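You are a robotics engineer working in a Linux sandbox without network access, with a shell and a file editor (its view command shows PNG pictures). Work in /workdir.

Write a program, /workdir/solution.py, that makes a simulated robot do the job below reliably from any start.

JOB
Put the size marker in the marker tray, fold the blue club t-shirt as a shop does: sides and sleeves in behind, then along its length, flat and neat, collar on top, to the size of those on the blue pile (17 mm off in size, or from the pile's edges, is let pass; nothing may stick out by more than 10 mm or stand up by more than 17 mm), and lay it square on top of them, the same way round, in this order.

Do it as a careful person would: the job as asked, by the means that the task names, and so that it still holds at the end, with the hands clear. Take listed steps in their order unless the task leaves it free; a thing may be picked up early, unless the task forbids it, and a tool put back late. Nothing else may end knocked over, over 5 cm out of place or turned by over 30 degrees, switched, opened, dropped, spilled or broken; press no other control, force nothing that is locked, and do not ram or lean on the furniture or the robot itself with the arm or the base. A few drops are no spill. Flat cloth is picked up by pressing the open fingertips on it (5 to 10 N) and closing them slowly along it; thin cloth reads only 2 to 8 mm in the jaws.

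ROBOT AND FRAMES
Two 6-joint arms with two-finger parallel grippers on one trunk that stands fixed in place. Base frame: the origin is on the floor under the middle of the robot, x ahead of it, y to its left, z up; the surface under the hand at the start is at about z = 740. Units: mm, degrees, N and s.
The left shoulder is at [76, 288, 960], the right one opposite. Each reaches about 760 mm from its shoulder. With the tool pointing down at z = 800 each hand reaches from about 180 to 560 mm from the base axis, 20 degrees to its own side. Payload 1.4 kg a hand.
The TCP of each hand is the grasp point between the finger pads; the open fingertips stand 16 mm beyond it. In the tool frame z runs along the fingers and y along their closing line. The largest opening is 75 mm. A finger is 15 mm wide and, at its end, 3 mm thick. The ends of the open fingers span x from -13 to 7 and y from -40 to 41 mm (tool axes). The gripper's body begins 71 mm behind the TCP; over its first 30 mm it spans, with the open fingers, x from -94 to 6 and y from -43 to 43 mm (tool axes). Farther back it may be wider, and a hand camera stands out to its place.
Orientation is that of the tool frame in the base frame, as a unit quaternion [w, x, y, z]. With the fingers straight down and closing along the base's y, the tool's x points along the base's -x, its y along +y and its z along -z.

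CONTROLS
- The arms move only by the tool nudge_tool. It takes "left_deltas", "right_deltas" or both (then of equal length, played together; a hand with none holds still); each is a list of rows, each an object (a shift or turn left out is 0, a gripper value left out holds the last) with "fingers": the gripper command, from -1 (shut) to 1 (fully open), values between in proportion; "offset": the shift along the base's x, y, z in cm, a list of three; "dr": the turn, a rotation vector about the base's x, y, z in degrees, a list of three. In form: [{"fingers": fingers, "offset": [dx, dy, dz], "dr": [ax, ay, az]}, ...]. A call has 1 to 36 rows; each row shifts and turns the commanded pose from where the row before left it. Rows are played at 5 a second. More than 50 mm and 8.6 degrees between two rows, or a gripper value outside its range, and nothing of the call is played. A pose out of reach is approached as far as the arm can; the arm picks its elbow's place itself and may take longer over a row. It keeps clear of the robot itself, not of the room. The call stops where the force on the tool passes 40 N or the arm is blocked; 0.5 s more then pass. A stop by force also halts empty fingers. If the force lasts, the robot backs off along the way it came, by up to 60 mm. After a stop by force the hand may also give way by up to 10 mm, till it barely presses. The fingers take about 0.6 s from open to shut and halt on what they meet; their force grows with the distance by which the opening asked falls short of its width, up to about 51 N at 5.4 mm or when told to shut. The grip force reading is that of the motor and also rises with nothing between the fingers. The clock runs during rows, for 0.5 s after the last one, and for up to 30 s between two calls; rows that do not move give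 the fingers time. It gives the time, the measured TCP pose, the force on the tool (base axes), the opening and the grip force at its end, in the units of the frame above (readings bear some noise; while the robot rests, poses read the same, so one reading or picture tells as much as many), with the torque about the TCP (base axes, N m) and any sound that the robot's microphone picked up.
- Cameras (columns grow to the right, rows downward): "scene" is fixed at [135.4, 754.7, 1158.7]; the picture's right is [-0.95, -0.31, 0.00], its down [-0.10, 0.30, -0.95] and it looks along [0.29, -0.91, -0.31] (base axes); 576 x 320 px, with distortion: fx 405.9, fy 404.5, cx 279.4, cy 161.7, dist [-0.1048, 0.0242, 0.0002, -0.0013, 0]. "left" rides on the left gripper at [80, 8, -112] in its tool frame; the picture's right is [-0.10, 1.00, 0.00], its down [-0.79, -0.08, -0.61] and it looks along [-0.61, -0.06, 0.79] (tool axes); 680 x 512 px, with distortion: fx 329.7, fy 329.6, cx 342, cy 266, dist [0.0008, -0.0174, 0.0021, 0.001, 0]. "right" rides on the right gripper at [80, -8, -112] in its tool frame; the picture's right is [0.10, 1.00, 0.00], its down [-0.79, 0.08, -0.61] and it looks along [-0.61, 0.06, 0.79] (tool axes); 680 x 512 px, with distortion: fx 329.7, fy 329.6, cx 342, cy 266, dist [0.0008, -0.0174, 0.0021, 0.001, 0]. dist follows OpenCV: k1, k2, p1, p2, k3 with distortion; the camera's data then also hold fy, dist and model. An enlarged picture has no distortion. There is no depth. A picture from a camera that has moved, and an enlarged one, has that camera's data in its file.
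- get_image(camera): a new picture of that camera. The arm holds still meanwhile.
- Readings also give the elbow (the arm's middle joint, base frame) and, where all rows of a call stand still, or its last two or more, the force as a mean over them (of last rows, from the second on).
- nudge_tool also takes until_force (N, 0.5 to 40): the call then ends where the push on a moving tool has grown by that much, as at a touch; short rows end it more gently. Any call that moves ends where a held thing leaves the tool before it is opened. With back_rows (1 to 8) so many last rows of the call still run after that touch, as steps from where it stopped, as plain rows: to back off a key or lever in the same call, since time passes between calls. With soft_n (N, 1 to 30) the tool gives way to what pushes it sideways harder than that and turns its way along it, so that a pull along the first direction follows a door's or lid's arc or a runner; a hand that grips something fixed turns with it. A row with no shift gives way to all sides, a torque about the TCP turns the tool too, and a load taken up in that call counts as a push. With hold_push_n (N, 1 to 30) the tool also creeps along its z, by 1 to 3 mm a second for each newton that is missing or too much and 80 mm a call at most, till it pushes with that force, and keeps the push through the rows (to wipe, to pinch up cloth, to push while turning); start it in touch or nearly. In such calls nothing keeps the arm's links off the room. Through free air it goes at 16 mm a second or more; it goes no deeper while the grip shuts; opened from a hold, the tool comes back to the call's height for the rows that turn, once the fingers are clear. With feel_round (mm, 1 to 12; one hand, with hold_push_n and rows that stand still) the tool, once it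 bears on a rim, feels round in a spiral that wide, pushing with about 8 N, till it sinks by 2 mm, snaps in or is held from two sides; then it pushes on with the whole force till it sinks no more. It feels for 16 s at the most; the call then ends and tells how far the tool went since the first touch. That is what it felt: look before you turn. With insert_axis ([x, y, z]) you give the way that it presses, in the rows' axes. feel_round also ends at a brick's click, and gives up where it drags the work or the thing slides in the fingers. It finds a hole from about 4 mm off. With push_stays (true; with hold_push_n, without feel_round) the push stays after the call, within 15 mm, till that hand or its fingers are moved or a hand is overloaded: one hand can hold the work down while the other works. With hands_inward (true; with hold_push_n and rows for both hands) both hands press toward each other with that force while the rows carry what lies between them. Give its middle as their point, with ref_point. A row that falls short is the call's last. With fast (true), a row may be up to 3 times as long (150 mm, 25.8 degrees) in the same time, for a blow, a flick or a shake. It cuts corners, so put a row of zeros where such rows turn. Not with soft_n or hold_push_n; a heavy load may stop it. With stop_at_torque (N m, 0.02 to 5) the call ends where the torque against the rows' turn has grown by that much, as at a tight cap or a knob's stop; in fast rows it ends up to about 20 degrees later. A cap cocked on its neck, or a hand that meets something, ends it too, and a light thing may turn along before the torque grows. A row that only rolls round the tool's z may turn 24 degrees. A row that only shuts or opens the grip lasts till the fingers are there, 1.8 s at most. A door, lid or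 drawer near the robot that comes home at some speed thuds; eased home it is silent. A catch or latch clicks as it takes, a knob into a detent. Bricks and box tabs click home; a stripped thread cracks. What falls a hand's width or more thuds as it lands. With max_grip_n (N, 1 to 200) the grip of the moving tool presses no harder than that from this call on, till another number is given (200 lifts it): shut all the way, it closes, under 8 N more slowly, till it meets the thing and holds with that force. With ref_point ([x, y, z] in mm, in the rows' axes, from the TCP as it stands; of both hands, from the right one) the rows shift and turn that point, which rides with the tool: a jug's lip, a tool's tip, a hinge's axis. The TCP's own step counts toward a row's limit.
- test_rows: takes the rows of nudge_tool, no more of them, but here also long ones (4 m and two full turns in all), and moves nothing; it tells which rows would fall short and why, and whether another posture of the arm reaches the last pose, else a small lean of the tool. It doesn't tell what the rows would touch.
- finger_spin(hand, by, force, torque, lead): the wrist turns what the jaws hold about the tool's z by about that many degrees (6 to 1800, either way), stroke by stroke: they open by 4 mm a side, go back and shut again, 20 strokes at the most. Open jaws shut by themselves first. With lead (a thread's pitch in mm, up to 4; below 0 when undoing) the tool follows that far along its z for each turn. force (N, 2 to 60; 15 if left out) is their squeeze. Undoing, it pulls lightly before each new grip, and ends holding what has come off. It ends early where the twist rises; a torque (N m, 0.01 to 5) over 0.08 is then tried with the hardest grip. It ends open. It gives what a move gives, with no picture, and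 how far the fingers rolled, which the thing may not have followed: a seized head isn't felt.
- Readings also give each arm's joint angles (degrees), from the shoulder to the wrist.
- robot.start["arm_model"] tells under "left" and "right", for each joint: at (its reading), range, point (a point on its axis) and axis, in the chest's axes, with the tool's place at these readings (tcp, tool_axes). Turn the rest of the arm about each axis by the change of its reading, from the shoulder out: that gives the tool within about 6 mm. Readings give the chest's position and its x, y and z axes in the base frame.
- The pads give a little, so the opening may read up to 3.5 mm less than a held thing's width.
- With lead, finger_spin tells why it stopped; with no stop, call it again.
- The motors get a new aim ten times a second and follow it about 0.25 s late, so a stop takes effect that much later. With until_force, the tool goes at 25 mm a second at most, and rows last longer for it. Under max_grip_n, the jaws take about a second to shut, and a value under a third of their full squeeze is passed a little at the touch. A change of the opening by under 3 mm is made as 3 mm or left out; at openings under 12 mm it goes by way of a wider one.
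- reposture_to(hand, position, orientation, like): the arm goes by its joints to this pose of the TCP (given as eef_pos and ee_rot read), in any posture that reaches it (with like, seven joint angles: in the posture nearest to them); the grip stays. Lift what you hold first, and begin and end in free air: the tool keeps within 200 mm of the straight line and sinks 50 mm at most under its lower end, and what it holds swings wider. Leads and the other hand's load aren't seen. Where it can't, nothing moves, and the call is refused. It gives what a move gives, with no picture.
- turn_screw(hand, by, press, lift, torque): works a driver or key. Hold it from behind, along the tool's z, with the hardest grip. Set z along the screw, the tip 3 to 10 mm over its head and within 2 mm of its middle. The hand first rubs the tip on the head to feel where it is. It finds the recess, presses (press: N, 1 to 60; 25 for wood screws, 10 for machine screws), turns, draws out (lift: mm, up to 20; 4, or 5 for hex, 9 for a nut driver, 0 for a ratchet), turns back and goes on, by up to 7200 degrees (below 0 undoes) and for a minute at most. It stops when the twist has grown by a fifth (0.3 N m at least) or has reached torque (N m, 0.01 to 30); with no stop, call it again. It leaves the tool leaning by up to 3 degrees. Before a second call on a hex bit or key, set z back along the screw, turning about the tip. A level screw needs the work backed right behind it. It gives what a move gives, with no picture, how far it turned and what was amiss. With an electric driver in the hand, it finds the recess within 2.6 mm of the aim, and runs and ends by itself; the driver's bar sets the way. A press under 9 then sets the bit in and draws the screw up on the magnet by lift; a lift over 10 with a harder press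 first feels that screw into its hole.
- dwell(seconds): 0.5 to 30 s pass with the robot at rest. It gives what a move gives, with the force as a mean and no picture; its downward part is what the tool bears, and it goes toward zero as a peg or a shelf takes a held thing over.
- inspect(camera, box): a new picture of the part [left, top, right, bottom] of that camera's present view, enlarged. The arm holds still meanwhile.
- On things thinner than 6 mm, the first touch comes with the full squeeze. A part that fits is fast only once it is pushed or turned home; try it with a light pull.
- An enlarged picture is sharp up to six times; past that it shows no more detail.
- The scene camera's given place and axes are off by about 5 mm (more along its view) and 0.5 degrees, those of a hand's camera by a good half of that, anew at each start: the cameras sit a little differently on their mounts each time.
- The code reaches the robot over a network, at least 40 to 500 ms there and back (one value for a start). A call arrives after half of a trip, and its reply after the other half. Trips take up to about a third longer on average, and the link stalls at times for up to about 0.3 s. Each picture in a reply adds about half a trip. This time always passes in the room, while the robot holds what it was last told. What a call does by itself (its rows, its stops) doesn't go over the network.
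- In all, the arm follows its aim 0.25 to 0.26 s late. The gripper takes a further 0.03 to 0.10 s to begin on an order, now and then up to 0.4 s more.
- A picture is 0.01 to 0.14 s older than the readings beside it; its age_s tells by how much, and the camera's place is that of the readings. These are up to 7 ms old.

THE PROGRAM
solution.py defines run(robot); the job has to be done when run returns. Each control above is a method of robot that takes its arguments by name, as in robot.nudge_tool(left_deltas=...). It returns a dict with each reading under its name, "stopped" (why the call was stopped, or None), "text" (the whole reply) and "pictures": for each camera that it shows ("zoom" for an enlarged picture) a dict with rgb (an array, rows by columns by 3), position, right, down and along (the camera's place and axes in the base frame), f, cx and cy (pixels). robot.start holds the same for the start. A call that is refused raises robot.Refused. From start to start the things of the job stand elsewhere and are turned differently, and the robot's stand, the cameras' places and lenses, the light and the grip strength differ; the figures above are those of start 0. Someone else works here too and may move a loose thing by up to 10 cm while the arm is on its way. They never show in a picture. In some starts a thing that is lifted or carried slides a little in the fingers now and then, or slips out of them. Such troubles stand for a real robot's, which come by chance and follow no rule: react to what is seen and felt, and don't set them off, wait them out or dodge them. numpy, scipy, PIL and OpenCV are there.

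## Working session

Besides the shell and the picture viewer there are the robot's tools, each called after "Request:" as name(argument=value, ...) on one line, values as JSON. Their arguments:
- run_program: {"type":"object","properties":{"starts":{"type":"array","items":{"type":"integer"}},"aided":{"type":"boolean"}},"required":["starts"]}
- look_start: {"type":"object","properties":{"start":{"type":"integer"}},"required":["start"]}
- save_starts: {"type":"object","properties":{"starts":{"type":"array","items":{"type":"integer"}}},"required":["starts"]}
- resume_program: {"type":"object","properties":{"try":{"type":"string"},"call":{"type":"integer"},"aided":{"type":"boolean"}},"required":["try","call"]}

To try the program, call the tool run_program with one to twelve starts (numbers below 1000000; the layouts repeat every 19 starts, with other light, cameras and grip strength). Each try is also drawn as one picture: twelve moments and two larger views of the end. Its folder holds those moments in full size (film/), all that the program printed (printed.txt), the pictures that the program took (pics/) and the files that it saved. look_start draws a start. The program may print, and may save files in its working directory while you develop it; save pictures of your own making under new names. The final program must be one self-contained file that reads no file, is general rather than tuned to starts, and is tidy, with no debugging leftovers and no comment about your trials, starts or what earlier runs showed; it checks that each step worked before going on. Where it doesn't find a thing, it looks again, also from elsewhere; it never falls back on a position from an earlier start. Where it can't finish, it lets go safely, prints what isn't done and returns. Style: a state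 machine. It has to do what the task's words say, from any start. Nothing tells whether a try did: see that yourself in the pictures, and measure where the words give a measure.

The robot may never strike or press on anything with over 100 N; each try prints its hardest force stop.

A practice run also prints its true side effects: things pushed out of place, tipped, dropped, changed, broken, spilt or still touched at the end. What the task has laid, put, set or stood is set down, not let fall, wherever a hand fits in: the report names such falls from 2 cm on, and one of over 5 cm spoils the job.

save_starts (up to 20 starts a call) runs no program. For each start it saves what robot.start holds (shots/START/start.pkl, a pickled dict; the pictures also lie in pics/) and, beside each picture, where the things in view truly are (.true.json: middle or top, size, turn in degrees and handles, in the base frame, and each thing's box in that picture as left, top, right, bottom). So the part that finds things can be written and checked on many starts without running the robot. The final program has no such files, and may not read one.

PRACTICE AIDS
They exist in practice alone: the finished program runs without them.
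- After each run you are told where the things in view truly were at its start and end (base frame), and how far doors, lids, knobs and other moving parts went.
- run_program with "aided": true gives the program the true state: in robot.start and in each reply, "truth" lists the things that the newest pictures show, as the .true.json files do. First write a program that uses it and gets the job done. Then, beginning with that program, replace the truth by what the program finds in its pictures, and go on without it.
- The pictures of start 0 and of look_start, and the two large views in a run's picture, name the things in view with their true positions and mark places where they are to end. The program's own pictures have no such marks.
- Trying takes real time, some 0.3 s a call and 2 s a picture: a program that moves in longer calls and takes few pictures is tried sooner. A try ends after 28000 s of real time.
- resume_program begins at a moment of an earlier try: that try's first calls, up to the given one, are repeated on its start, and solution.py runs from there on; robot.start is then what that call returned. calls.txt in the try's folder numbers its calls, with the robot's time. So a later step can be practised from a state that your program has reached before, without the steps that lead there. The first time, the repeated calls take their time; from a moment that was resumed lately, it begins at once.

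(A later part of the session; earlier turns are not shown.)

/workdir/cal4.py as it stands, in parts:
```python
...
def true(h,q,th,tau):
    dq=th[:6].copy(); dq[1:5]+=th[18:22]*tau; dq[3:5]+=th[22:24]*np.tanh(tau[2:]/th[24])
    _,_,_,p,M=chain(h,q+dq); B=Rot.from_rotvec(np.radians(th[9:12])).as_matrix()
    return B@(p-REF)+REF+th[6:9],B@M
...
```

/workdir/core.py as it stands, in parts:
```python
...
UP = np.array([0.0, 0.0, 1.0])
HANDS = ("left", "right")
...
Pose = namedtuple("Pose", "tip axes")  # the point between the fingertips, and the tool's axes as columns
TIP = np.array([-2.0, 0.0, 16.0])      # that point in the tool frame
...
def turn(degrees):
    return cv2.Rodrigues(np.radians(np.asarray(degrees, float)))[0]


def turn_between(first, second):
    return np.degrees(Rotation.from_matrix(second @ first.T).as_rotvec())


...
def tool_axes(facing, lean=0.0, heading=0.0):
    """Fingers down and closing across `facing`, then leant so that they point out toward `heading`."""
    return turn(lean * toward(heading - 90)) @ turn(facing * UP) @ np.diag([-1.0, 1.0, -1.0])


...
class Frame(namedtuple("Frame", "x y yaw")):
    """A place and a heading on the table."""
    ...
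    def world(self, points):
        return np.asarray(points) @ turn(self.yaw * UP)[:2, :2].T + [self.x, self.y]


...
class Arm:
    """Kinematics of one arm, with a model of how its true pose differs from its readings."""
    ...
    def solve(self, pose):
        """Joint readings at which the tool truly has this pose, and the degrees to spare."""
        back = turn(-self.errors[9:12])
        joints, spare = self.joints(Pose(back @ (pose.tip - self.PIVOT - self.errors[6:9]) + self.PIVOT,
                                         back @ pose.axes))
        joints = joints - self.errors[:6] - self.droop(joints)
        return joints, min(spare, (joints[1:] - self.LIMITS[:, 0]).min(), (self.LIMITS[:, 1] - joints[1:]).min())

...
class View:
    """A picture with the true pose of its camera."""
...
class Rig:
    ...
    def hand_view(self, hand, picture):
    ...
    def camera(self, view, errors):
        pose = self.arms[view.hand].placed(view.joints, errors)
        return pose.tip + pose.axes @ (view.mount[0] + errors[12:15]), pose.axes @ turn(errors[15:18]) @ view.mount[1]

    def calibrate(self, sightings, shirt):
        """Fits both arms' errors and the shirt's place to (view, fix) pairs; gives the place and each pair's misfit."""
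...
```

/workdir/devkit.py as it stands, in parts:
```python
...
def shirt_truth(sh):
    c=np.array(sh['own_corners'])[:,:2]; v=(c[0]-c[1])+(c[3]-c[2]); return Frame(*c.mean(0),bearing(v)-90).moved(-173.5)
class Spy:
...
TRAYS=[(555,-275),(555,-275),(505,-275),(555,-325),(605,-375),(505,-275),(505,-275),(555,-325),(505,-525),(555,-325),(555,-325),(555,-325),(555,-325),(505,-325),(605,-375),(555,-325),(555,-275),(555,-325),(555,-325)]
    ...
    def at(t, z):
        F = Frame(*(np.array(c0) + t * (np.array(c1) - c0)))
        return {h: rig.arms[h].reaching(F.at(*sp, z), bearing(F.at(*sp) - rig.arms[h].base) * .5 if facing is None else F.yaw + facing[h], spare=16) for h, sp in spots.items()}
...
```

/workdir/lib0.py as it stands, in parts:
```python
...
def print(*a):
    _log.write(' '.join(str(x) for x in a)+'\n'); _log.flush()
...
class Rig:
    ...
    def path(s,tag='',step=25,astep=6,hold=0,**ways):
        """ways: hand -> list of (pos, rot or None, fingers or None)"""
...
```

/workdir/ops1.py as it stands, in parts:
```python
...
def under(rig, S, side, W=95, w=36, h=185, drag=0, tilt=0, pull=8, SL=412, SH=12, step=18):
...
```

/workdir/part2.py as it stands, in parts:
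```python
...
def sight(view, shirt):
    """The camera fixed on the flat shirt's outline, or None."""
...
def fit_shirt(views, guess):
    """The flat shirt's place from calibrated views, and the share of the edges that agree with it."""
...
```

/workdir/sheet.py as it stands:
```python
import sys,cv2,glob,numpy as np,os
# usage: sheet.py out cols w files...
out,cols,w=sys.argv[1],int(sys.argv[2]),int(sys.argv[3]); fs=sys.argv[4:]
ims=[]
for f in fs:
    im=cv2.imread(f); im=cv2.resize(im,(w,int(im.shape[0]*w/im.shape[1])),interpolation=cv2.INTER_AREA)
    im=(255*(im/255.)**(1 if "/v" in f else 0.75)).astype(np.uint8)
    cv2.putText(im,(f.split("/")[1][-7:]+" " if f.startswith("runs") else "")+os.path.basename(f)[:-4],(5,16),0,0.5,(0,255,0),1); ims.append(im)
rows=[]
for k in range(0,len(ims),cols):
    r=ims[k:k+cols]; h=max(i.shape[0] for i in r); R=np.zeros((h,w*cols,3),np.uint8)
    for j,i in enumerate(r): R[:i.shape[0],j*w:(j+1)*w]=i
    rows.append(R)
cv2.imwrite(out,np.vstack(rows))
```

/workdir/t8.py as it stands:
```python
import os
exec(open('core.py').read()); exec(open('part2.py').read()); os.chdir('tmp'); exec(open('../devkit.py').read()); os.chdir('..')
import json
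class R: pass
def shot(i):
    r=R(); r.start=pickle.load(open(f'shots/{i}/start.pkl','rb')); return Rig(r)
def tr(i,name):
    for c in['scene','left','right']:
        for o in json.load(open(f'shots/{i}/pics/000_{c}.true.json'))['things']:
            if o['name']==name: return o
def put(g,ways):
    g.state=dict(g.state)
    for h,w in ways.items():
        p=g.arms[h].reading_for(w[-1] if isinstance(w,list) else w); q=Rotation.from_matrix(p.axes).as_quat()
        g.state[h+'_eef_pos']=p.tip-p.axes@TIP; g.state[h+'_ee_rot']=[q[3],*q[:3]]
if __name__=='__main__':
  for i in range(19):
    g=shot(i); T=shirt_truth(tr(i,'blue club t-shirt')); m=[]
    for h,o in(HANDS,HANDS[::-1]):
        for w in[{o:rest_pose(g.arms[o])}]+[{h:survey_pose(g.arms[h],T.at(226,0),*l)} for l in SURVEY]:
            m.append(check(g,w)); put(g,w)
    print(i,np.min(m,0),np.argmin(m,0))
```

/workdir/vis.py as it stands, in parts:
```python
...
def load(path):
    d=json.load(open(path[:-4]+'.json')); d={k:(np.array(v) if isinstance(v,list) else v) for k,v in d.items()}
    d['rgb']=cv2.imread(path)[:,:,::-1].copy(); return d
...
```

View /workdir/tmp/b.png

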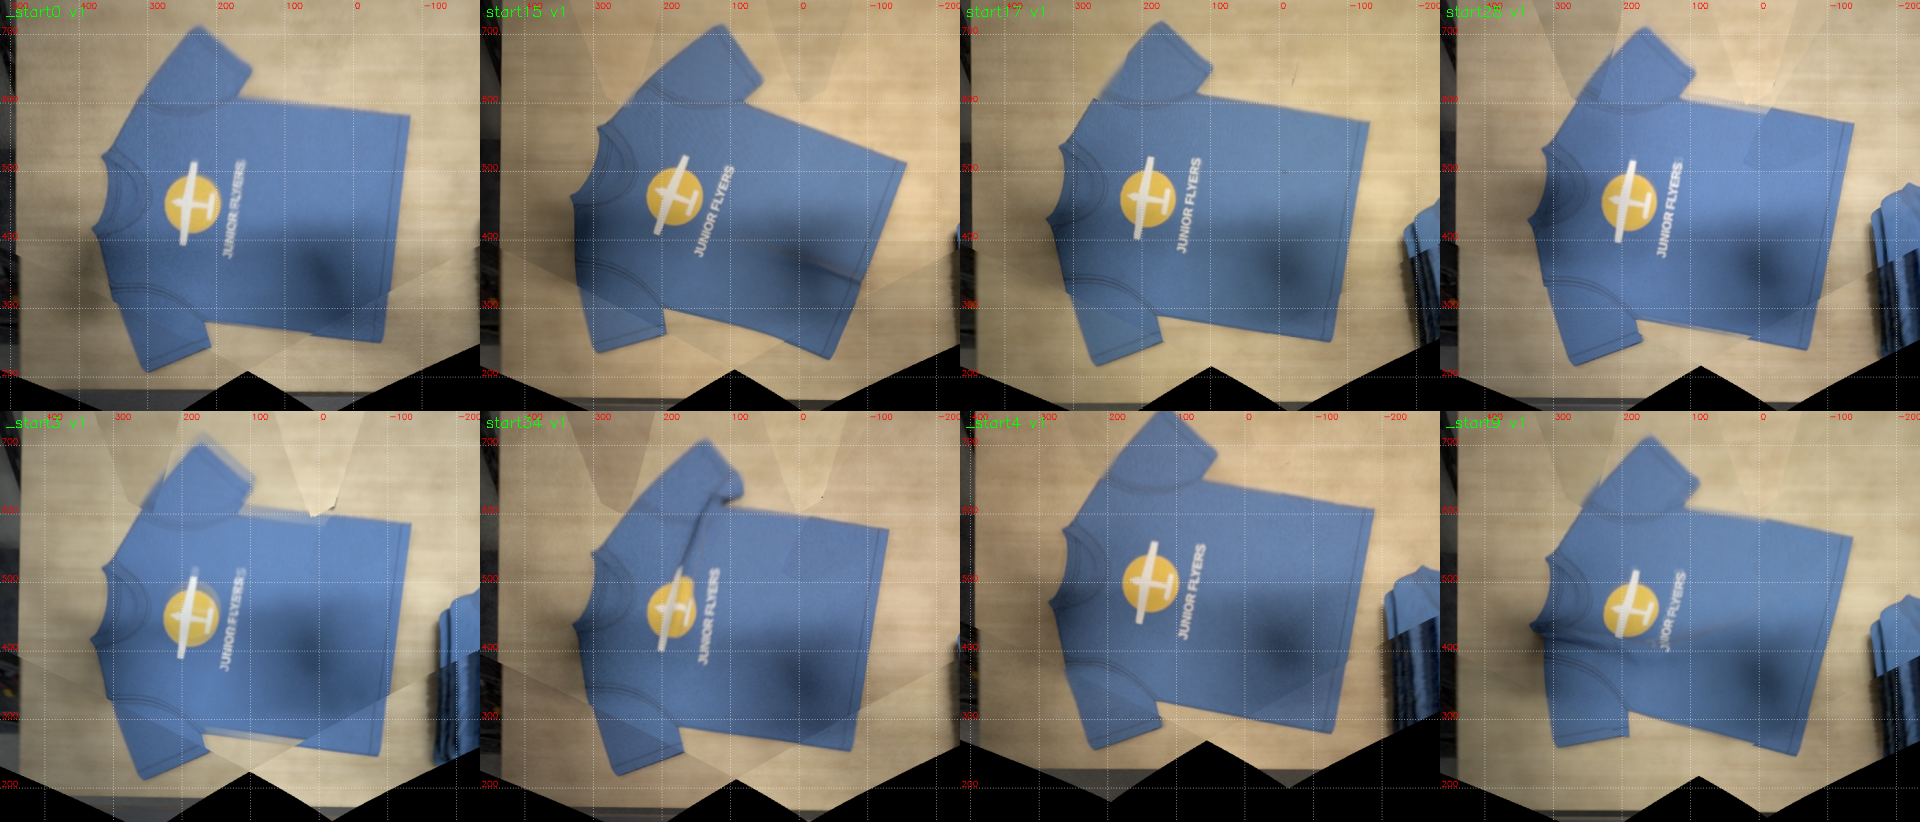

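View /workdir/tmp/a.png

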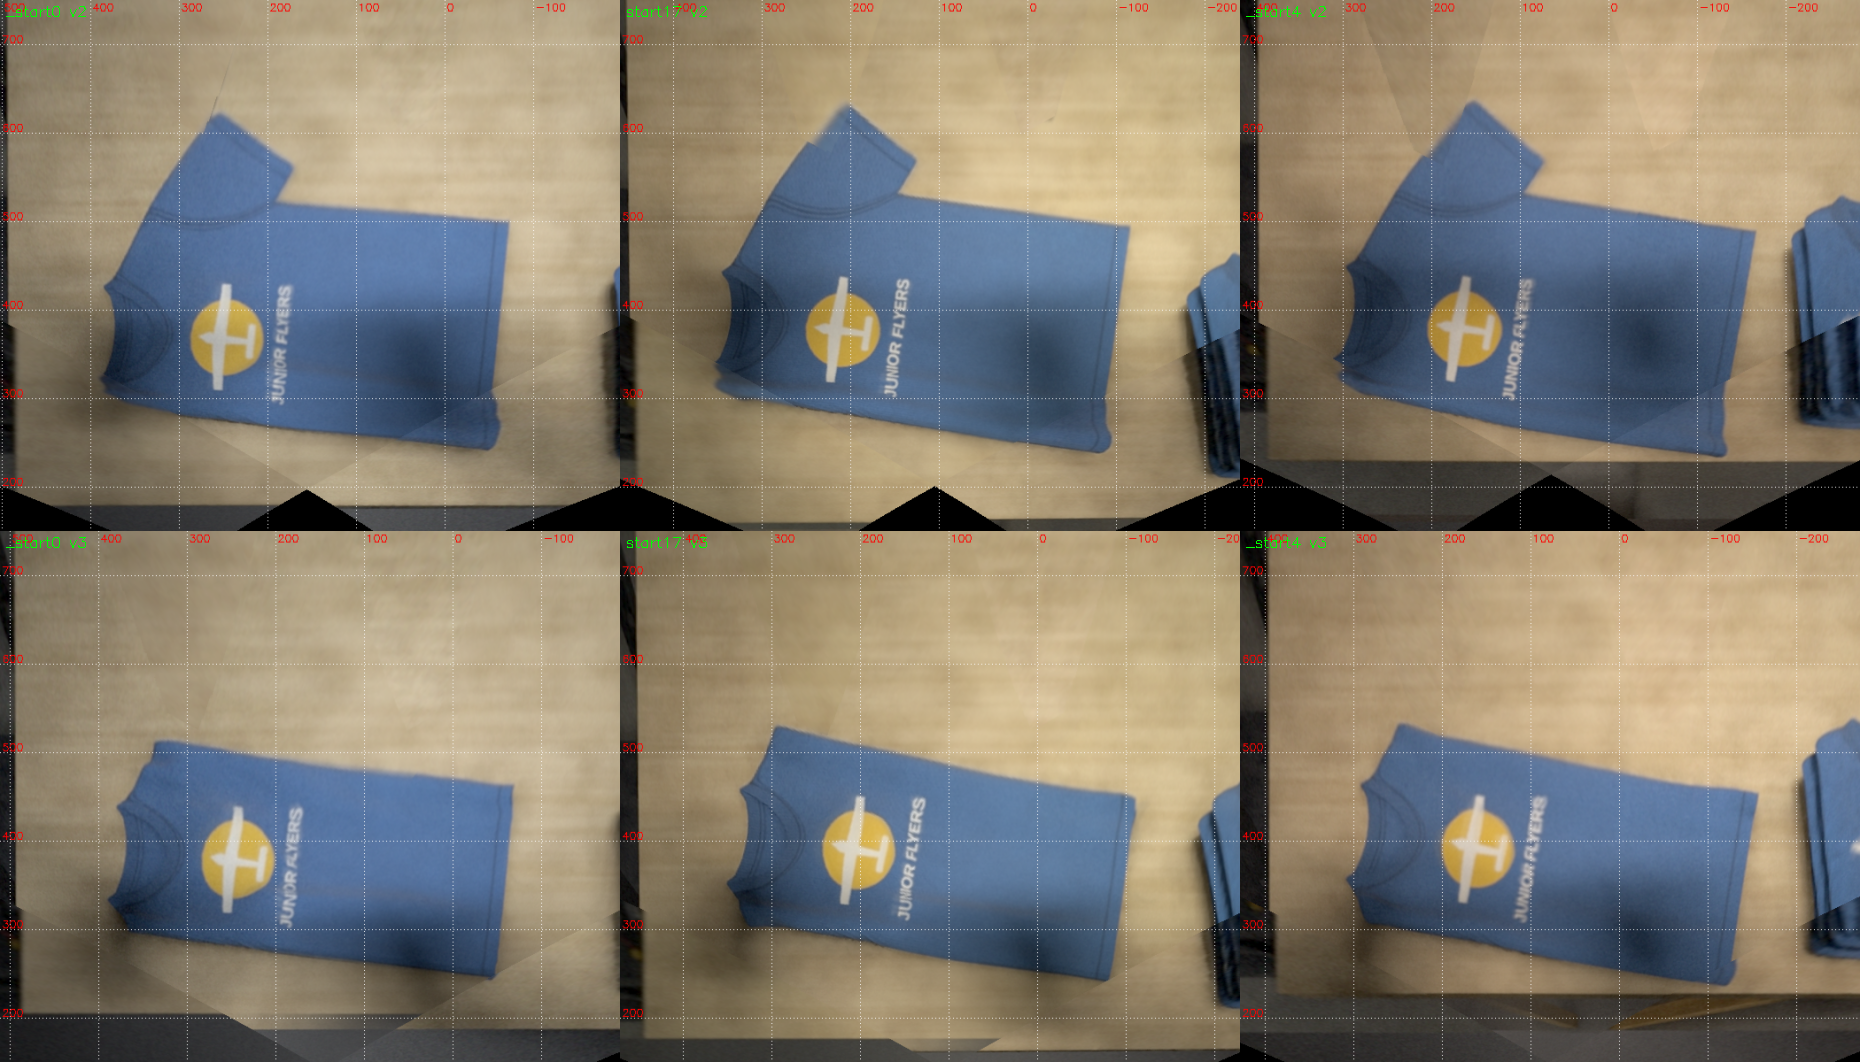

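```bash
cd /workdir
cut -c1-200 runs/012_start0/log.txt | tail -n 62; python3 sheet.py tmp/a.png 3 620 $(ls runs/012_start0/pics/*.png | tail -n 16 | grep -v -E "02[56]_|04[12]_")
```

```text
VARIANT 6
left [-0.4 -0.1 -0.4 -4.   2.2 -0.1 -5.3 -2.1  3.   0.2 -0.9 -0.2 -0.3  2.2 -3.3 -0.1 -0.2 -0. ]
right [ 0.3  0.5  0.4  0.7 -1.8  0.6 13.3  2.1  4.8  0.  -0.7  0.2  0.8 -0.3 -2.8 -0.1 -0.4  0. ]
shirt [283.4 129.7   0.3] [10.2 -0.6  0. ]
1 [rest] t=2.5 rt=3  | l [333.4 299.8 998.8] F[ 0 -1 -1] w75.1 g0.1 | r [ 327.1 -300.9 1000. ] F[-2  0 -1] w75.1 g0.0
   truth centre=[505, 131, 742] top_z=748 own_corners=[[273, 297, 742], [274, -36, 742], [621, -121, 743], [619, 384, 743]] lies_open=1.0 neck=[708, 132, 742]
   tight above [ -2.   13.6 192.6  83.1]
2 [above] t=5.7 rt=3  | l [648.2 234.4 764.9] F[ 4  0 -2] w40.0 g0.0 | r [341.5  17.  769.4] F[0 0 1] w40.0 g0.1
3 [near] t=7.0 rt=4  | l [663.6 231.  749.7] F[0 1 1] w40.0 g0.0 | r [341.1  20.3 744.6] F[-1 -1  2] w40.0 g0.1
   truth centre=[505, 131, 742] top_z=748 own_corners=[[273, 297, 742], [274, -36, 743], [621, -121, 743], [619, 384, 743]] lies_open=1.0 neck=[708, 132, 742]
    aim (array([659. , 231.4, 743. ]), array([ 4.6, -0.4,  6.7])) (array([339.9,  20. , 743. ]), array([1.2, 0.3, 1.6]))
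   check [ 13.2  12.2 200.5  78.3]
4 [slide] t=15.1 rt=82  | l [503.1 323.  740.9] F[ 4 -1  4] w40.0 g0.1 | r [439.2 -45.1 742.4] F[-3 -2  3] w40.0 g0.0
   truth centre=[467, 152, 742] top_z=750 own_corners=[[191, 112, 742], [427, -123, 743], [726, 55, 742], [373, 408, 743]] lies_open=1.0 neck=[602, 292, 742]
5 [slide] t=20.2 rt=40  | l [363.7 320.7 739.9] F[3 1 4] w40.0 g0.1 | r [538.2 -16.9 745.9] F[-5 -3  1] w40.0 g0.1
   truth centre=[435, 163, 742] top_z=747 own_corners=[[242, -45, 742], [572, -81, 743], [699, 240, 742], [202, 313, 742]] lies_open=1.0 neck=[460, 360, 742]
   slid [ 7.2 -6.  -3.1] [-3.5  0.6  2.9]
6 [up] t=21.5 rt=8  | l [365.  321.4 777.3] F[ 0  0 -1] w40.0 g0.1 | r [542.9 -13.8 779.9] F[ 2  2 -1] w40.0 g0.1
   truth centre=[435, 163, 742] top_z=747 own_corners=[[242, -45, 742], [572, -81, 742], [699, 240, 742], [202, 313, 742]] lies_open=1.0 neck=[461, 360, 742]
7 [look] t=24.4 rt=4  | l [ 283.3  304.  1021.6] F[-1  0 -2] w75.1 g0.1 | r [ 278.5   30.4 1021. ] F[ 0  1 -1] w75.1 g0.0
found [410.7 -72.1  81.4] 0.83 [-14.6 -12.   -3.6]
10 [above] t=28.6 rt=3  | l [369.7 345.8 769.7] F[ 1 -1  0] w36.0 g0.1 | r [315.8 -52.  772.4] F[ 0 -1  2] w36.0 g0.1
11 [near] t=29.9 rt=3  | l [382.1 349.6 745.3] F[0 0 1] w36.0 g0.0 | r [319.1 -46.4 745.1] F[-1 -2  2] w36.0 g0.1
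    aim (array([378.3, 349.4, 743. ]), array([3.8, 0.2, 2.3])) (array([318.6, -46.1, 743. ]), array([ 0.5, -0.3,  2.1]))
12 [pinch {'left': 36, 'right': 36} push7 n3 wait6] t=42.2 rt=106  | l [384.5 351.4 739.5] F[ 0 -1  9] w4.1 g7.7 | r [319.4 -45.9 741.9] F[-1  1  8] w2.5 g51.2
   truth centre=[429, 166, 743] top_z=759 own_corners=[[265, -48, 748], [557, -85, 742], [686, 248, 742], [218, 318, 744]] lies_open=0.98 neck=[447, 366, 742]
13 [lift] t=45.6 rt=22  | l [560.8 327.7 927.3] F[-5  0 -1] w4.0 g7.2 | r [498.4 -68.4 924.9] F[-4 -3 -2] w2.5 g50.6
   truth centre=[539, 155, 826] top_z=940 own_corners=[[474, -71, 874], [552, -77, 742], [691, 245, 741], [507, 265, 787]] lies_open=0.31 neck=[558, 356, 857]
   truth centre=[536, 155, 826] top_z=939 own_corners=[[468, -71, 875], [552, -77, 742], [691, 245, 741], [500, 265, 788]] lies_open=0.32 neck=[552, 356, 856]
   truth centre=[534, 155, 826] top_z=939 own_corners=[[468, -72, 875], [552, -77, 742], [691, 245, 742], [498, 267, 788]] lies_open=0.32 neck=[552, 356, 856]
   truth centre=[535, 155, 826] top_z=939 own_corners=[[468, -72, 875], [552, -77, 742], [691, 245, 742], [500, 265, 788]] lies_open=0.32 neck=[555, 355, 856]
17 [lay] t=50.8 rt=32  | l [305.7 358.3 750.8] F[ 1 -1  0] w4.0 g6.7 | r [254.  -46.4 755. ] F[0 0 2] w2.5 g50.8
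   truth centre=[379, 169, 745] top_z=767 own_corners=[[286, -55, 742], [492, -72, 742], [609, 265, 743], [405, 262, 741]] lies_open=0.78 neck=[365, 373, 742]
   truth centre=[379, 169, 745] top_z=767 own_corners=[[285, -54, 742], [492, -72, 742], [609, 265, 742], [405, 262, 741]] lies_open=0.78 neck=[366, 373, 742]
21 [open] t=53.0 rt=11  | l [308.4 360.1 750.7] F[ 2  0 -3] w22.0 g0.1 | r [253.9 -45.5 754.1] F[0 0 1] w21.4 g0.1
   truth centre=[379, 170, 745] top_z=765 own_corners=[[286, -53, 742], [491, -72, 742], [609, 265, 742], [405, 262, 741]] lies_open=0.78 neck=[366, 373, 742]
22 [off] t=54.9 rt=10  | l [304.2 366.  821.1] F[ 0  0 -2] w22.0 g0.0 | r [238.6 -38.6 818.2] F[ 0  0 -2] w21.4 g0.0
   truth centre=[379, 170, 745] top_z=762 own_corners=[[286, -53, 742], [491, -72, 742], [609, 265, 742], [405, 262, 741]] lies_open=0.79 neck=[366, 373, 742]
23 [look] t=58.0 rt=3  | l [ 271.9  291.3 1021. ] F[ 1  0 -1] w74.9 g0.0 | r [ 268.2   20.3 1024.4] F[-1 -2 -1] w75.1 g0.0
26 [above] t=62.1 rt=4  | l [488.5 329.5 771. ] F[0 0 0] w35.8 g0.0 | r [433.4 -69.5 769.7] F[0 1 2] w36.0 g0.0
27 [near] t=63.4 rt=3  | l [498.6 331.5 745.5] F[-1  0  2] w35.8 g0.0 | r [439.1 -64.9 744.4] F[-4 -2  1] w36.0 g0.1
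   truth centre=[379, 170, 745] top_z=762 own_corners=[[286, -53, 742], [491, -71, 742], [609, 265, 742], [405, 262, 741]] lies_open=0.79 neck=[366, 373, 742]
    aim (array([496.4, 331.6, 743. ]), array([ 2.2, -0.1,  2.5])) (array([436.7, -63.9, 743. ]), array([ 2.4, -1. ,  1.4]))
28 [pinch {'left': 36, 'right': 36} push7 n3 wait6] t=71.8 rt=79  | l [499.5 333.5 739.7] F[-3  0  8] w3.1 g13.1 | r [440.2 -65.  741.4] F[2 1 8] w2.9 g51.1
   truth centre=[384, 170, 745] top_z=760 own_corners=[[286, -53, 742], [477, -71, 742], [597, 279, 743], [409, 263, 741]] lies_open=0.75 neck=[378, 371, 742]
29 [lift] t=74.9 rt=23  | l [339.2 359.9 908.2] F[3 0 0] w2.9 g12.2 | r [276.4 -38.1 904.3] F[ 1  1 -1] w2.9 g50.2
   truth centre=[306, 183, 807] top_z=918 own_corners=[[287, -51, 742], [280, -37, 860], [345, 316, 794], [410, 264, 741]] lies_open=0.24 neck=[329, 379, 788]
   truth centre=[306, 183, 808] top_z=918 own_corners=[[287, -51, 742], [281, -37, 860], [347, 315, 795], [410, 264, 741]] lies_open=0.24 neck=[329, 379, 789]
   truth centre=[306, 183, 808] top_z=918 own_corners=[[287, -51, 742], [280, -37, 860], [345, 315, 795], [410, 264, 741]] lies_open=0.24 neck=[329, 379, 788]
   truth centre=[305, 183, 808] top_z=918 own_corners=[[287, -51, 742], [281, -37, 860], [344, 315, 795], [410, 264, 741]] lies_open=0.24 neck=[329, 379, 788]
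33 [lay] t=79.5 rt=29  | l [486.4 336.2 754. ] F[-3  0  2] w3.1 g12.2 | r [426.3 -68.6 757.7] F[-3 -2  1] w2.9 g50.8
   truth centre=[367, 171, 747] top_z=772 own_corners=[[289, -50, 742], [405, -60, 741], [382, 299, 743], [410, 264, 741]] lies_open=0.58 neck=[376, 370, 742]
37 [open] t=81.7 rt=11  | l [487.8 336.3 754.1] F[-1  0  0] w22.0 g0.0 | r [427.3 -68.5 757.5] F[0 1 1] w21.8 g0.0
   truth centre=[367, 170, 746] top_z=766 own_corners=[[289, -50, 742], [405, -59, 741], [382, 299, 744], [410, 264, 741]] lies_open=0.6 neck=[377, 369, 742]
38 [off] t=83.6 rt=8  | l [511.  333.4 818.3] F[ 0  0 -2] w22.0 g0.0 | r [445.9 -68.7 818.2] F[ 0  1 -2] w21.8 g0.1
   truth centre=[367, 170, 746] top_z=760 own_corners=[[289, -50, 742], [406, -59, 741], [382, 299, 744], [410, 264, 741]] lies_open=0.61 neck=[377, 369, 742]
39 [look] t=86.8 rt=4  | l [ 237.3  290.3 1024. ] F[ 0  2 -1] w75.1 g0.1 | r [ 209.7   26.8 1022.4] F[ 0  0 -1] w75.1 g0.1
```

View /workdir/tmp/a.png

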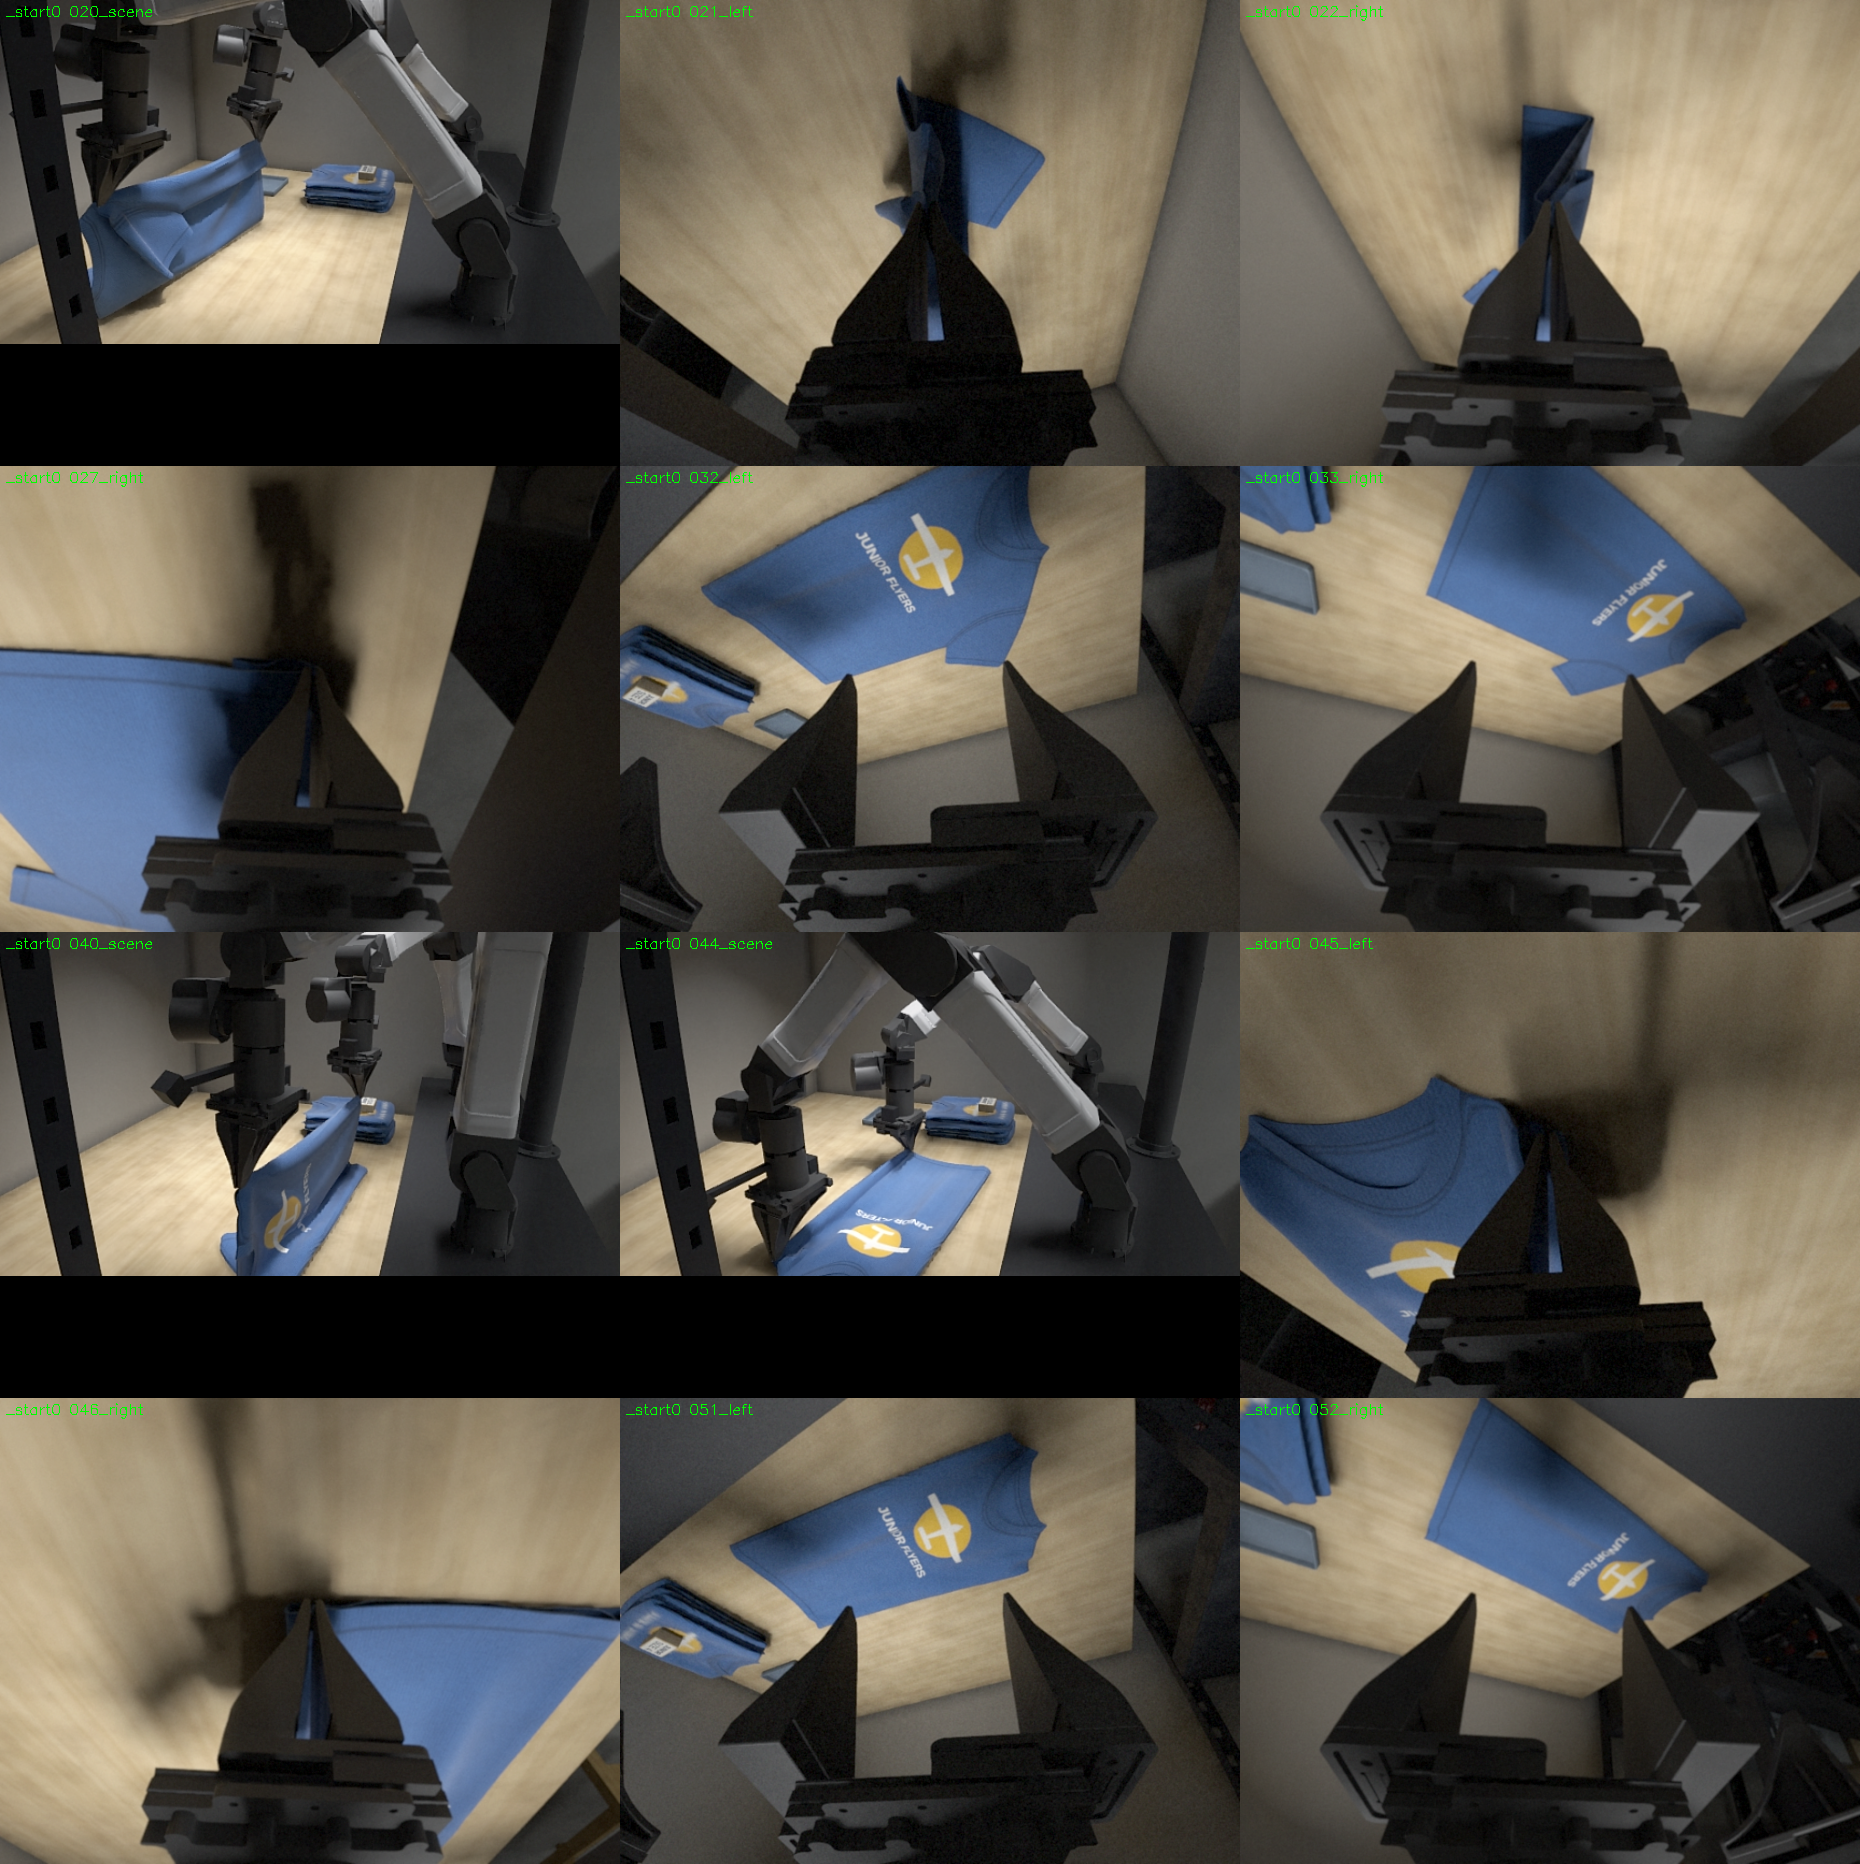

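```bash
cd /workdir && ls runs/012_start3/pics | tr '\n' ' '; cat runs/012_start3/pics/037_left.json 2>/dev/null | head -50; head -c 1500 runs/012_start3/calls.txt; grep -E "^(left|right|shirt|misfit|survey)" runs/012_start{3,28,34}/log.txt | cut -c1-200
```

```text
000_left.json 000_left.png 000_right.json 000_right.png 000_scene.json 000_scene.png 001_scene.json 001_scene.png 004_left.json 004_left.png 007_left.json 007_left.png 009_left.json 009_left.png 012_left.json 012_left.png 014_left.json 014_left.png 017_left.json 017_left.png 020_right.json 020_right.png 023_right.json 023_right.png 025_right.json 025_right.png 028_right.json 028_right.png 030_right.json 030_right.png 033_right.json 033_right.png 042_left.json 042_left.png 043_right.json 043_right.png 1 0.1 s get_image
2 1.7 s nudge_tool
3 3.5 s nudge_tool
4 3.6 s get_image
5 7.0 s nudge_tool
6 7.1 s get_image
7 9.9 s nudge_tool
8 10.0 s get_image
9 13.2 s nudge_tool
10 13.3 s get_image
11 15.6 s nudge_tool
12 15.7 s get_image
13 18.4 s nudge_tool
14 18.5 s get_image
15 20.8 s nudge_tool
16 23.2 s nudge_tool
17 23.3 s get_image
18 26.8 s nudge_tool
19 26.9 s get_image
20 30.0 s nudge_tool
21 30.1 s get_image
22 33.5 s nudge_tool
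23 33.6 s get_image
24 36.0 s nudge_tool
25 36.1 s get_image
26 38.9 s nudge_tool
27 39.0 s get_image
28 41.9 s nudge_tool
29 44.9 s nudge_tool
30 46.1 s nudge_tool
31 54.0 s nudge_tool
32 55.3 s nudge_tool
33 57.9 s nudge_tool
34 58.0 s get_image
35 58.2 s get_image
runs/012_start3/log.txt:survey left 1.0 [258.4 149.2  -6.6]
runs/012_start3/log.txt:survey left 1.0 [267.  145.3  -6.9]
runs/012_start3/log.txt:survey left 0.99 [265.5 145.9  -7.2]
runs/012_start3/log.txt:survey left 1.0 [264.3 147.2  -7.3]
runs/012_start3/log.txt:survey left 0.82 [265.5 147.3  -7.2]
runs/012_start3/log.txt:survey left 0.7 [264.6 147.8  -7.5]
runs/012_start3/log.txt:survey right 1.0 [261.8 146.4  -7.5]
runs/012_start3/log.txt:survey right 0.62 [267.3 148.8  -8.1]
runs/012_start3/log.txt:survey right 0.93 [266.4 149.   -7.9]
runs/012_start3/log.txt:survey right 0.95 [265.4 148.8  -8.1]
runs/012_start3/log.txt:survey right 0.89 [265.7 149.2  -7.9]
runs/012_start3/log.txt:survey right 0.97 [265.8 149.1  -7.7]
runs/012_start3/log.txt:misfit [1.5 2.3 2.3 0.8 1.3 1.9 2.2 1.6 2.5 0.7 1.2 2.  3. ]
runs/012_start3/log.txt:left [-0.1 -0.9 -0.5 -2.1 -0.7 -2.2  5.2  1.3 -4.8  0.2 -0.5 -0.1 -6.2 -0.5  1.9 -0.3  0.1  0. ]
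runs/012_start3/log.txt:right [ 0.1  0.8  0.6 -1.  -3.1  0.3  2.8 -1.3  3.5 -0.4 -0.   0.1 -1.1  0.1 -1.2 -0.2 -0.  -0. ]
runs/012_start3/log.txt:shirt [265.8 149.1  -7.7] [12.  -3.2 -0.6]
runs/012_start28/log.txt:survey left 1.0 [265.5 137.4  -6.8]
runs/012_start28/log.txt:survey left 0.99 [265.8 132.5  -6.8]
runs/012_start28/log.txt:survey left 0.93 [264.  130.5  -7.2]
runs/012_start28/log.txt:survey left 1.0 [264.2 131.9  -7.1]
runs/012_start28/log.txt:survey left 0.81 [264.  131.7  -7.2]
runs/012_start28/log.txt:survey left 0.72 [262.9 132.5  -7.5]
runs/012_start28/log.txt:survey right 1.0 [265.9 131.9  -7.4]
runs/012_start28/log.txt:survey right 0.62 [267.4 133.4  -7.7]
runs/012_start28/log.txt:survey right 0.9 [266.9 133.7  -7.6]
runs/012_start28/log.txt:survey right 0.97 [266.5 134.1  -7.6]
runs/012_start28/log.txt:survey right 0.92 [266.8 134.5  -7.6]
runs/012_start28/log.txt:survey right 0.97 [266.6 134.3  -7.4]
runs/012_start28/log.txt:misfit [0.9 1.8 2.1 0.9 1.5 1.5 2.2 0.9 1.4 1.1 1.  1.7 2.1]
runs/012_start28/log.txt:left [ 0.  -0.4 -2.1 -0.1 -0.3 -1.2  7.5  1.5  2.4  0.1 -1.3 -0.  -0.6 -2.  -6.4  0.   0.   0. ]
runs/012_start28/log.txt:right [-0.   0.7  0.4  0.8 -0.2  1.5  0.5 -1.5  2.5 -0.3 -0.7  0.   0.9  2.1 -2.   0.1 -0.  -0. ]
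runs/012_start28/log.txt:shirt [266.6 134.3  -7.4] [-3.6  0.2  0.1]
runs/012_start34/log.txt:survey left 0.99 [274.7  46.4  11.4]
runs/012_start34/log.txt:survey left 0.99 [275.   47.3  11.3]
runs/012_start34/log.txt:survey left 1.0 [274.3  45.8  11.1]
runs/012_start34/log.txt:survey left 0.99 [273.   46.7  10.9]
runs/012_start34/log.txt:survey left 0.87 [272.1  47.5  10.9]
runs/012_start34/log.txt:survey left 0.71 [270.6  47.6  10.7]
runs/012_start34/log.txt:survey right 1.0 [274.4  49.1  10.8]
runs/012_start34/log.txt:survey right 0.7 [278.4  50.1  10.9]
runs/012_start34/log.txt:survey right 0.97 [278.4  51.2  11. ]
runs/012_start34/log.txt:survey right 1.0 [277.9  50.6  10.9]
runs/012_start34/log.txt:survey right 0.91 [277.2  50.4  11. ]
runs/012_start34/log.txt:survey right 0.98 [277.5  50.2  11.1]
runs/012_start34/log.txt:misfit [1.1 0.7 1.4 1.  0.7 1.9 1.3 0.4 1.4 1.3 0.9 1.5 1.4]
runs/012_start34/log.txt:left [ 0.2 -0.1 -0.2  1.7 -2.6  0.9  9.9  1.8 -2.3  0.2 -0.9  0.1  1.7  2.5 -5.  -0.3 -0.2 -0. ]
runs/012_start34/log.txt:right [-0.2  0.2  0.3  0.1 -0.3  0.  -1.9 -1.8  1.4 -0.1 -0.8 -0.1 -0.3 -0.8 -0.6  0.4 -0.1  0. ]
runs/012_start34/log.txt:shirt [277.5  50.2  11.1] [-1.6 -2.5 -0.5]
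```

```bash
cd /workdir && cat runs/012_start3/pics/042_left.json | head -c 900; echo; cat > t9.py <<'E'
exec(open('t8.py').read().split("if __name__")[0])
import glob
from PIL import Image
def pic(f):
    d=json.load(open(f[:-4]+'.json')); d['rgb']=np.array(Image.open(f).convert('RGB')); return d
def views_of(run,i,opening=75):
    g=shot(i); st=g.state; out=[]
    mounts={h:g.hand_view(h,st['pictures'][h]).mount for h in HANDS}
    for f in sorted(glob.glob(run+'/pics/*_left.png')+glob.glob(run+'/pics/*_right.png')):
        h=f[:-4].split('_')[-1]; d=pic(f); v=View(d); axes=v.axes@mounts[h][1].T; tip=v.centre-axes@mounts[h][0]
        q=Rotation.from_matrix(axes).as_quat(); g.state=dict(st); g.state[h+'_eef_pos']=tip-axes@TIP; g.state[h+'_ee_rot']=[q[3],*q[:3]]
        v=g.hand_view(h,d); v.name=os.path.basename(f); out.append(v)
    return g,out
E
python3 - <<'E'
exec(open('/workdir/t9.py').read())
g,V=views_of('runs/012_start3',3); T=shirt_truth(tr(3,'blue club t-shirt'))
T2=shirt_truth({'own_corners':[[246.0, -90.0, 742.0], [576.0, -126.0, 742.0], [700.0, 191.0, 742.0], [203.0, 266.0, 743.0]]}); print(T,T2)
S=[(v,f) for v in V[:-2] if (f:=sight(v,T))]
sh,mis=g.calibrate(S,T); print(sh,mis)
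for v in V:
    v.centre,v.axes=g.camera(v,g.arms[v.hand].errors); F=T2 if v in V[-2:] else T
    f=sight(v,F)
    if not f: print(v.name,'none'); continue
    c=np.r_[F.world(f.centre[:2]),f.centre[2]]; ax=turn(F.yaw*UP)@f.axes
    print(v.name,round(f.share,2),'q',v.joints,'dc',c-v.centre,'dr',turn_between(v.axes,ax).round(2).tolist(),'shirt',np.array(fit_shirt([v],F)[0])-F, round(fit_shirt([v],F)[1],2))
E
```

```text
{"position": [199.1, 294.1, 1130.7], "right": [0.4641, 0.8847, 0.0434], "down": [0.536, -0.3195, 0.7814], "along": [0.7052, -0.3395, -0.6225], "f": 329.7, "cx": 342.0, "cy": 266.0, "fy": 329.6, "dist": [0.0008, -0.0174, 0.0021, 0.001, 0], "model": "radial", "age_s": 0.11}
Frame(x=np.float64(253.8429774860089), y=np.float64(152.29552387660056), yaw=np.float64(-7.133502098175214)) Frame(x=np.float64(408.16978480228767), y=np.float64(-111.70799971628912), yaw=np.float64(82.35544347585216))
Frame(x=np.float64(265.64737927520764), y=np.float64(149.0680756291216), yaw=np.float64(-7.747828581391516)) [1.6 2.4 2.3 0.9 1.3 1.9 2.2 1.6 2.5 0.7 1.2 2.  2.9]
000_left.png 0.59 q [-46.5  22.4 103.8  81.2  90.4 -46. ] dc [-14.    3.   -1.4] dr [0.08, -0.37, 0.33] shirt [12.2 -4.  -0.3] 1.0
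000_right.png none
004_left.png 1.0 q [-27.7  15.9  97.5  69.8 117.1   2. ] dc [-12.8   2.3  -0.5] dr [-0.34, 0.24, 1.3] shirt [14.5  2.3 -1.6] 1.0
007_left.png 1.0 q [ -8.6  44.2 119.5  74.5  92.5 -60.6] dc [-12.6   5.4  -1.8] dr [0.33, -0.2, -0.1] shirt [12.4 -6.8  0. ] 1.0
009_left.png 0.99 q [-42.7  17.2  73.9  51.8 113.7 -33.9] dc [-10.9   2.4  -0.6] dr [0.27, 0.1, 0.61] shirt [14.  -4.9 -0.4] 1.0
012_left.png 1.0 q [-38.2  34.3  93.6  67.1 113.   45.8] dc [-12.1   4.2   0.3] dr [-0.23, -0.05, 0.94] shirt [11.  -1.1 -1. ] 1.0
014_left.png 0.83 q [-3.5 11.8 68.4 50.4 68.  77.1] dc [-13.1   3.7   1.7] dr [0.43, 0.41, 1.1] shirt [11.6 -4.3 -1.4] 0.96
017_left.png 0.7 q [-12.8  37.6 114.9  69.3  63.4   8.8] dc [-11.9   2.6  -1.8] dr [-0.26, -0.58, 0.76] shirt [ 6.8  1.2 -0.8] 1.0
020_right.png 1.0 q [ 47.8  28.5 113.8  66.4  63.9  -5.1] dc [-10.2   3.5  -0.7] dr [0.37, 0.16, 0.72] shirt [14.2 -6.9 -0.4] 1.0
023_right.png 0.62 q [ 29.6  45.3 118.5  74.1  90.5  63.6] dc [-11.8   3.3  -3.2] dr [-0.52, -0.4, 1.13] shirt [15.3  1.1 -1.2] 1.0
025_right.png 0.93 q [ 58.8  39.6 107.7  58.9  70.3  31. ] dc [-10.4   2.8  -0.5] dr [-0.06, 0.12, 0.6] shirt [13.7 -2.1 -0.8] 1.0
028_right.png 0.95 q [ 57.   51.3 123.2  76.6  70.5 -46.6] dc [-10.1   4.4   0.2] dr [-0.04, -0.24, 0.37] shirt [ 8.7 -3.8 -0.3] 1.0
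030_right.png 0.89 q [ 29.1  32.3  96.4  54.  116.2 -70. ] dc [-8.5  5.3 -0.7] dr [-0.23, 0.09, 0.06] shirt [10.1 -2.9  0.2] 0.96
033_right.png 0.97 q [ 34.5  37.7 115.6  68.6 119.2  -7.1] dc [-8.8  3.6  1. ] dr [0.57, -0.39, 1.13] shirt [10.9 -5.8 -1.2] 0.8
042_left.png 0.57 q [-13.2  -8.8  81.8  77.1  89.    9. ] dc [-7.1 11.5  3.1] dr [-0.63, -0.39, 0.67] shirt [-1.2 -9.8 -0.4] 0.74
043_right.png 0.74 q [ 50.3  18.9 110.7  78.2  86.3  26.6] dc [-15.4 -12.1  -7. ] dr [1.84, -0.62, 0.42] shirt [ 6.3 -7.9 -1.4] 0.78
```

```bash
cd /workdir
python3 - <<'E'
exec(open('/workdir/t9.py').read())
A=Arm((60,-300,960))
for i in range(19):
    L=[o for c in['scene','left','right'] for o in json.load(open(f'shots/{i}/pics/000_{c}.true.json'))['things'] if o['name']=='folded club t-shirt']
    o=max(L,key=lambda o:o['top_z']); 
    if i==0: print(o, tr(i,'size marker'))
    P=Frame(*o['centre'][:2],o['turn_deg']+90 if 'turn_deg' in o else 0)
    row=[]
    for f in (90,-90):
      for lean in (-20,-10,0,15):
        p=Pose(P.at(-100,0,815),tool_axes(P.yaw+f,lean,P.yaw)); row.append(int(A.solve(p)[1]))
    top=[int(A.solve(Pose(P.at(105,0,1040),tool_axes(P.yaw+f,lean,P.yaw)))[1]) for f in (90,-90) for lean in (0,15,30)]
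    print(i,np.array(P),'wall gap',int(P.y-95-(TRAYS[i][1]-175)),'near r',int(np.linalg.norm((P.at(-100,0)-A.base)[:2])),row,top)
E
```

```text
Traceback (most recent call last):
  File "<stdin>", line 5, in <module>
  File "<stdin>", line 5, in <lambda>
KeyError: 'top_z'
```

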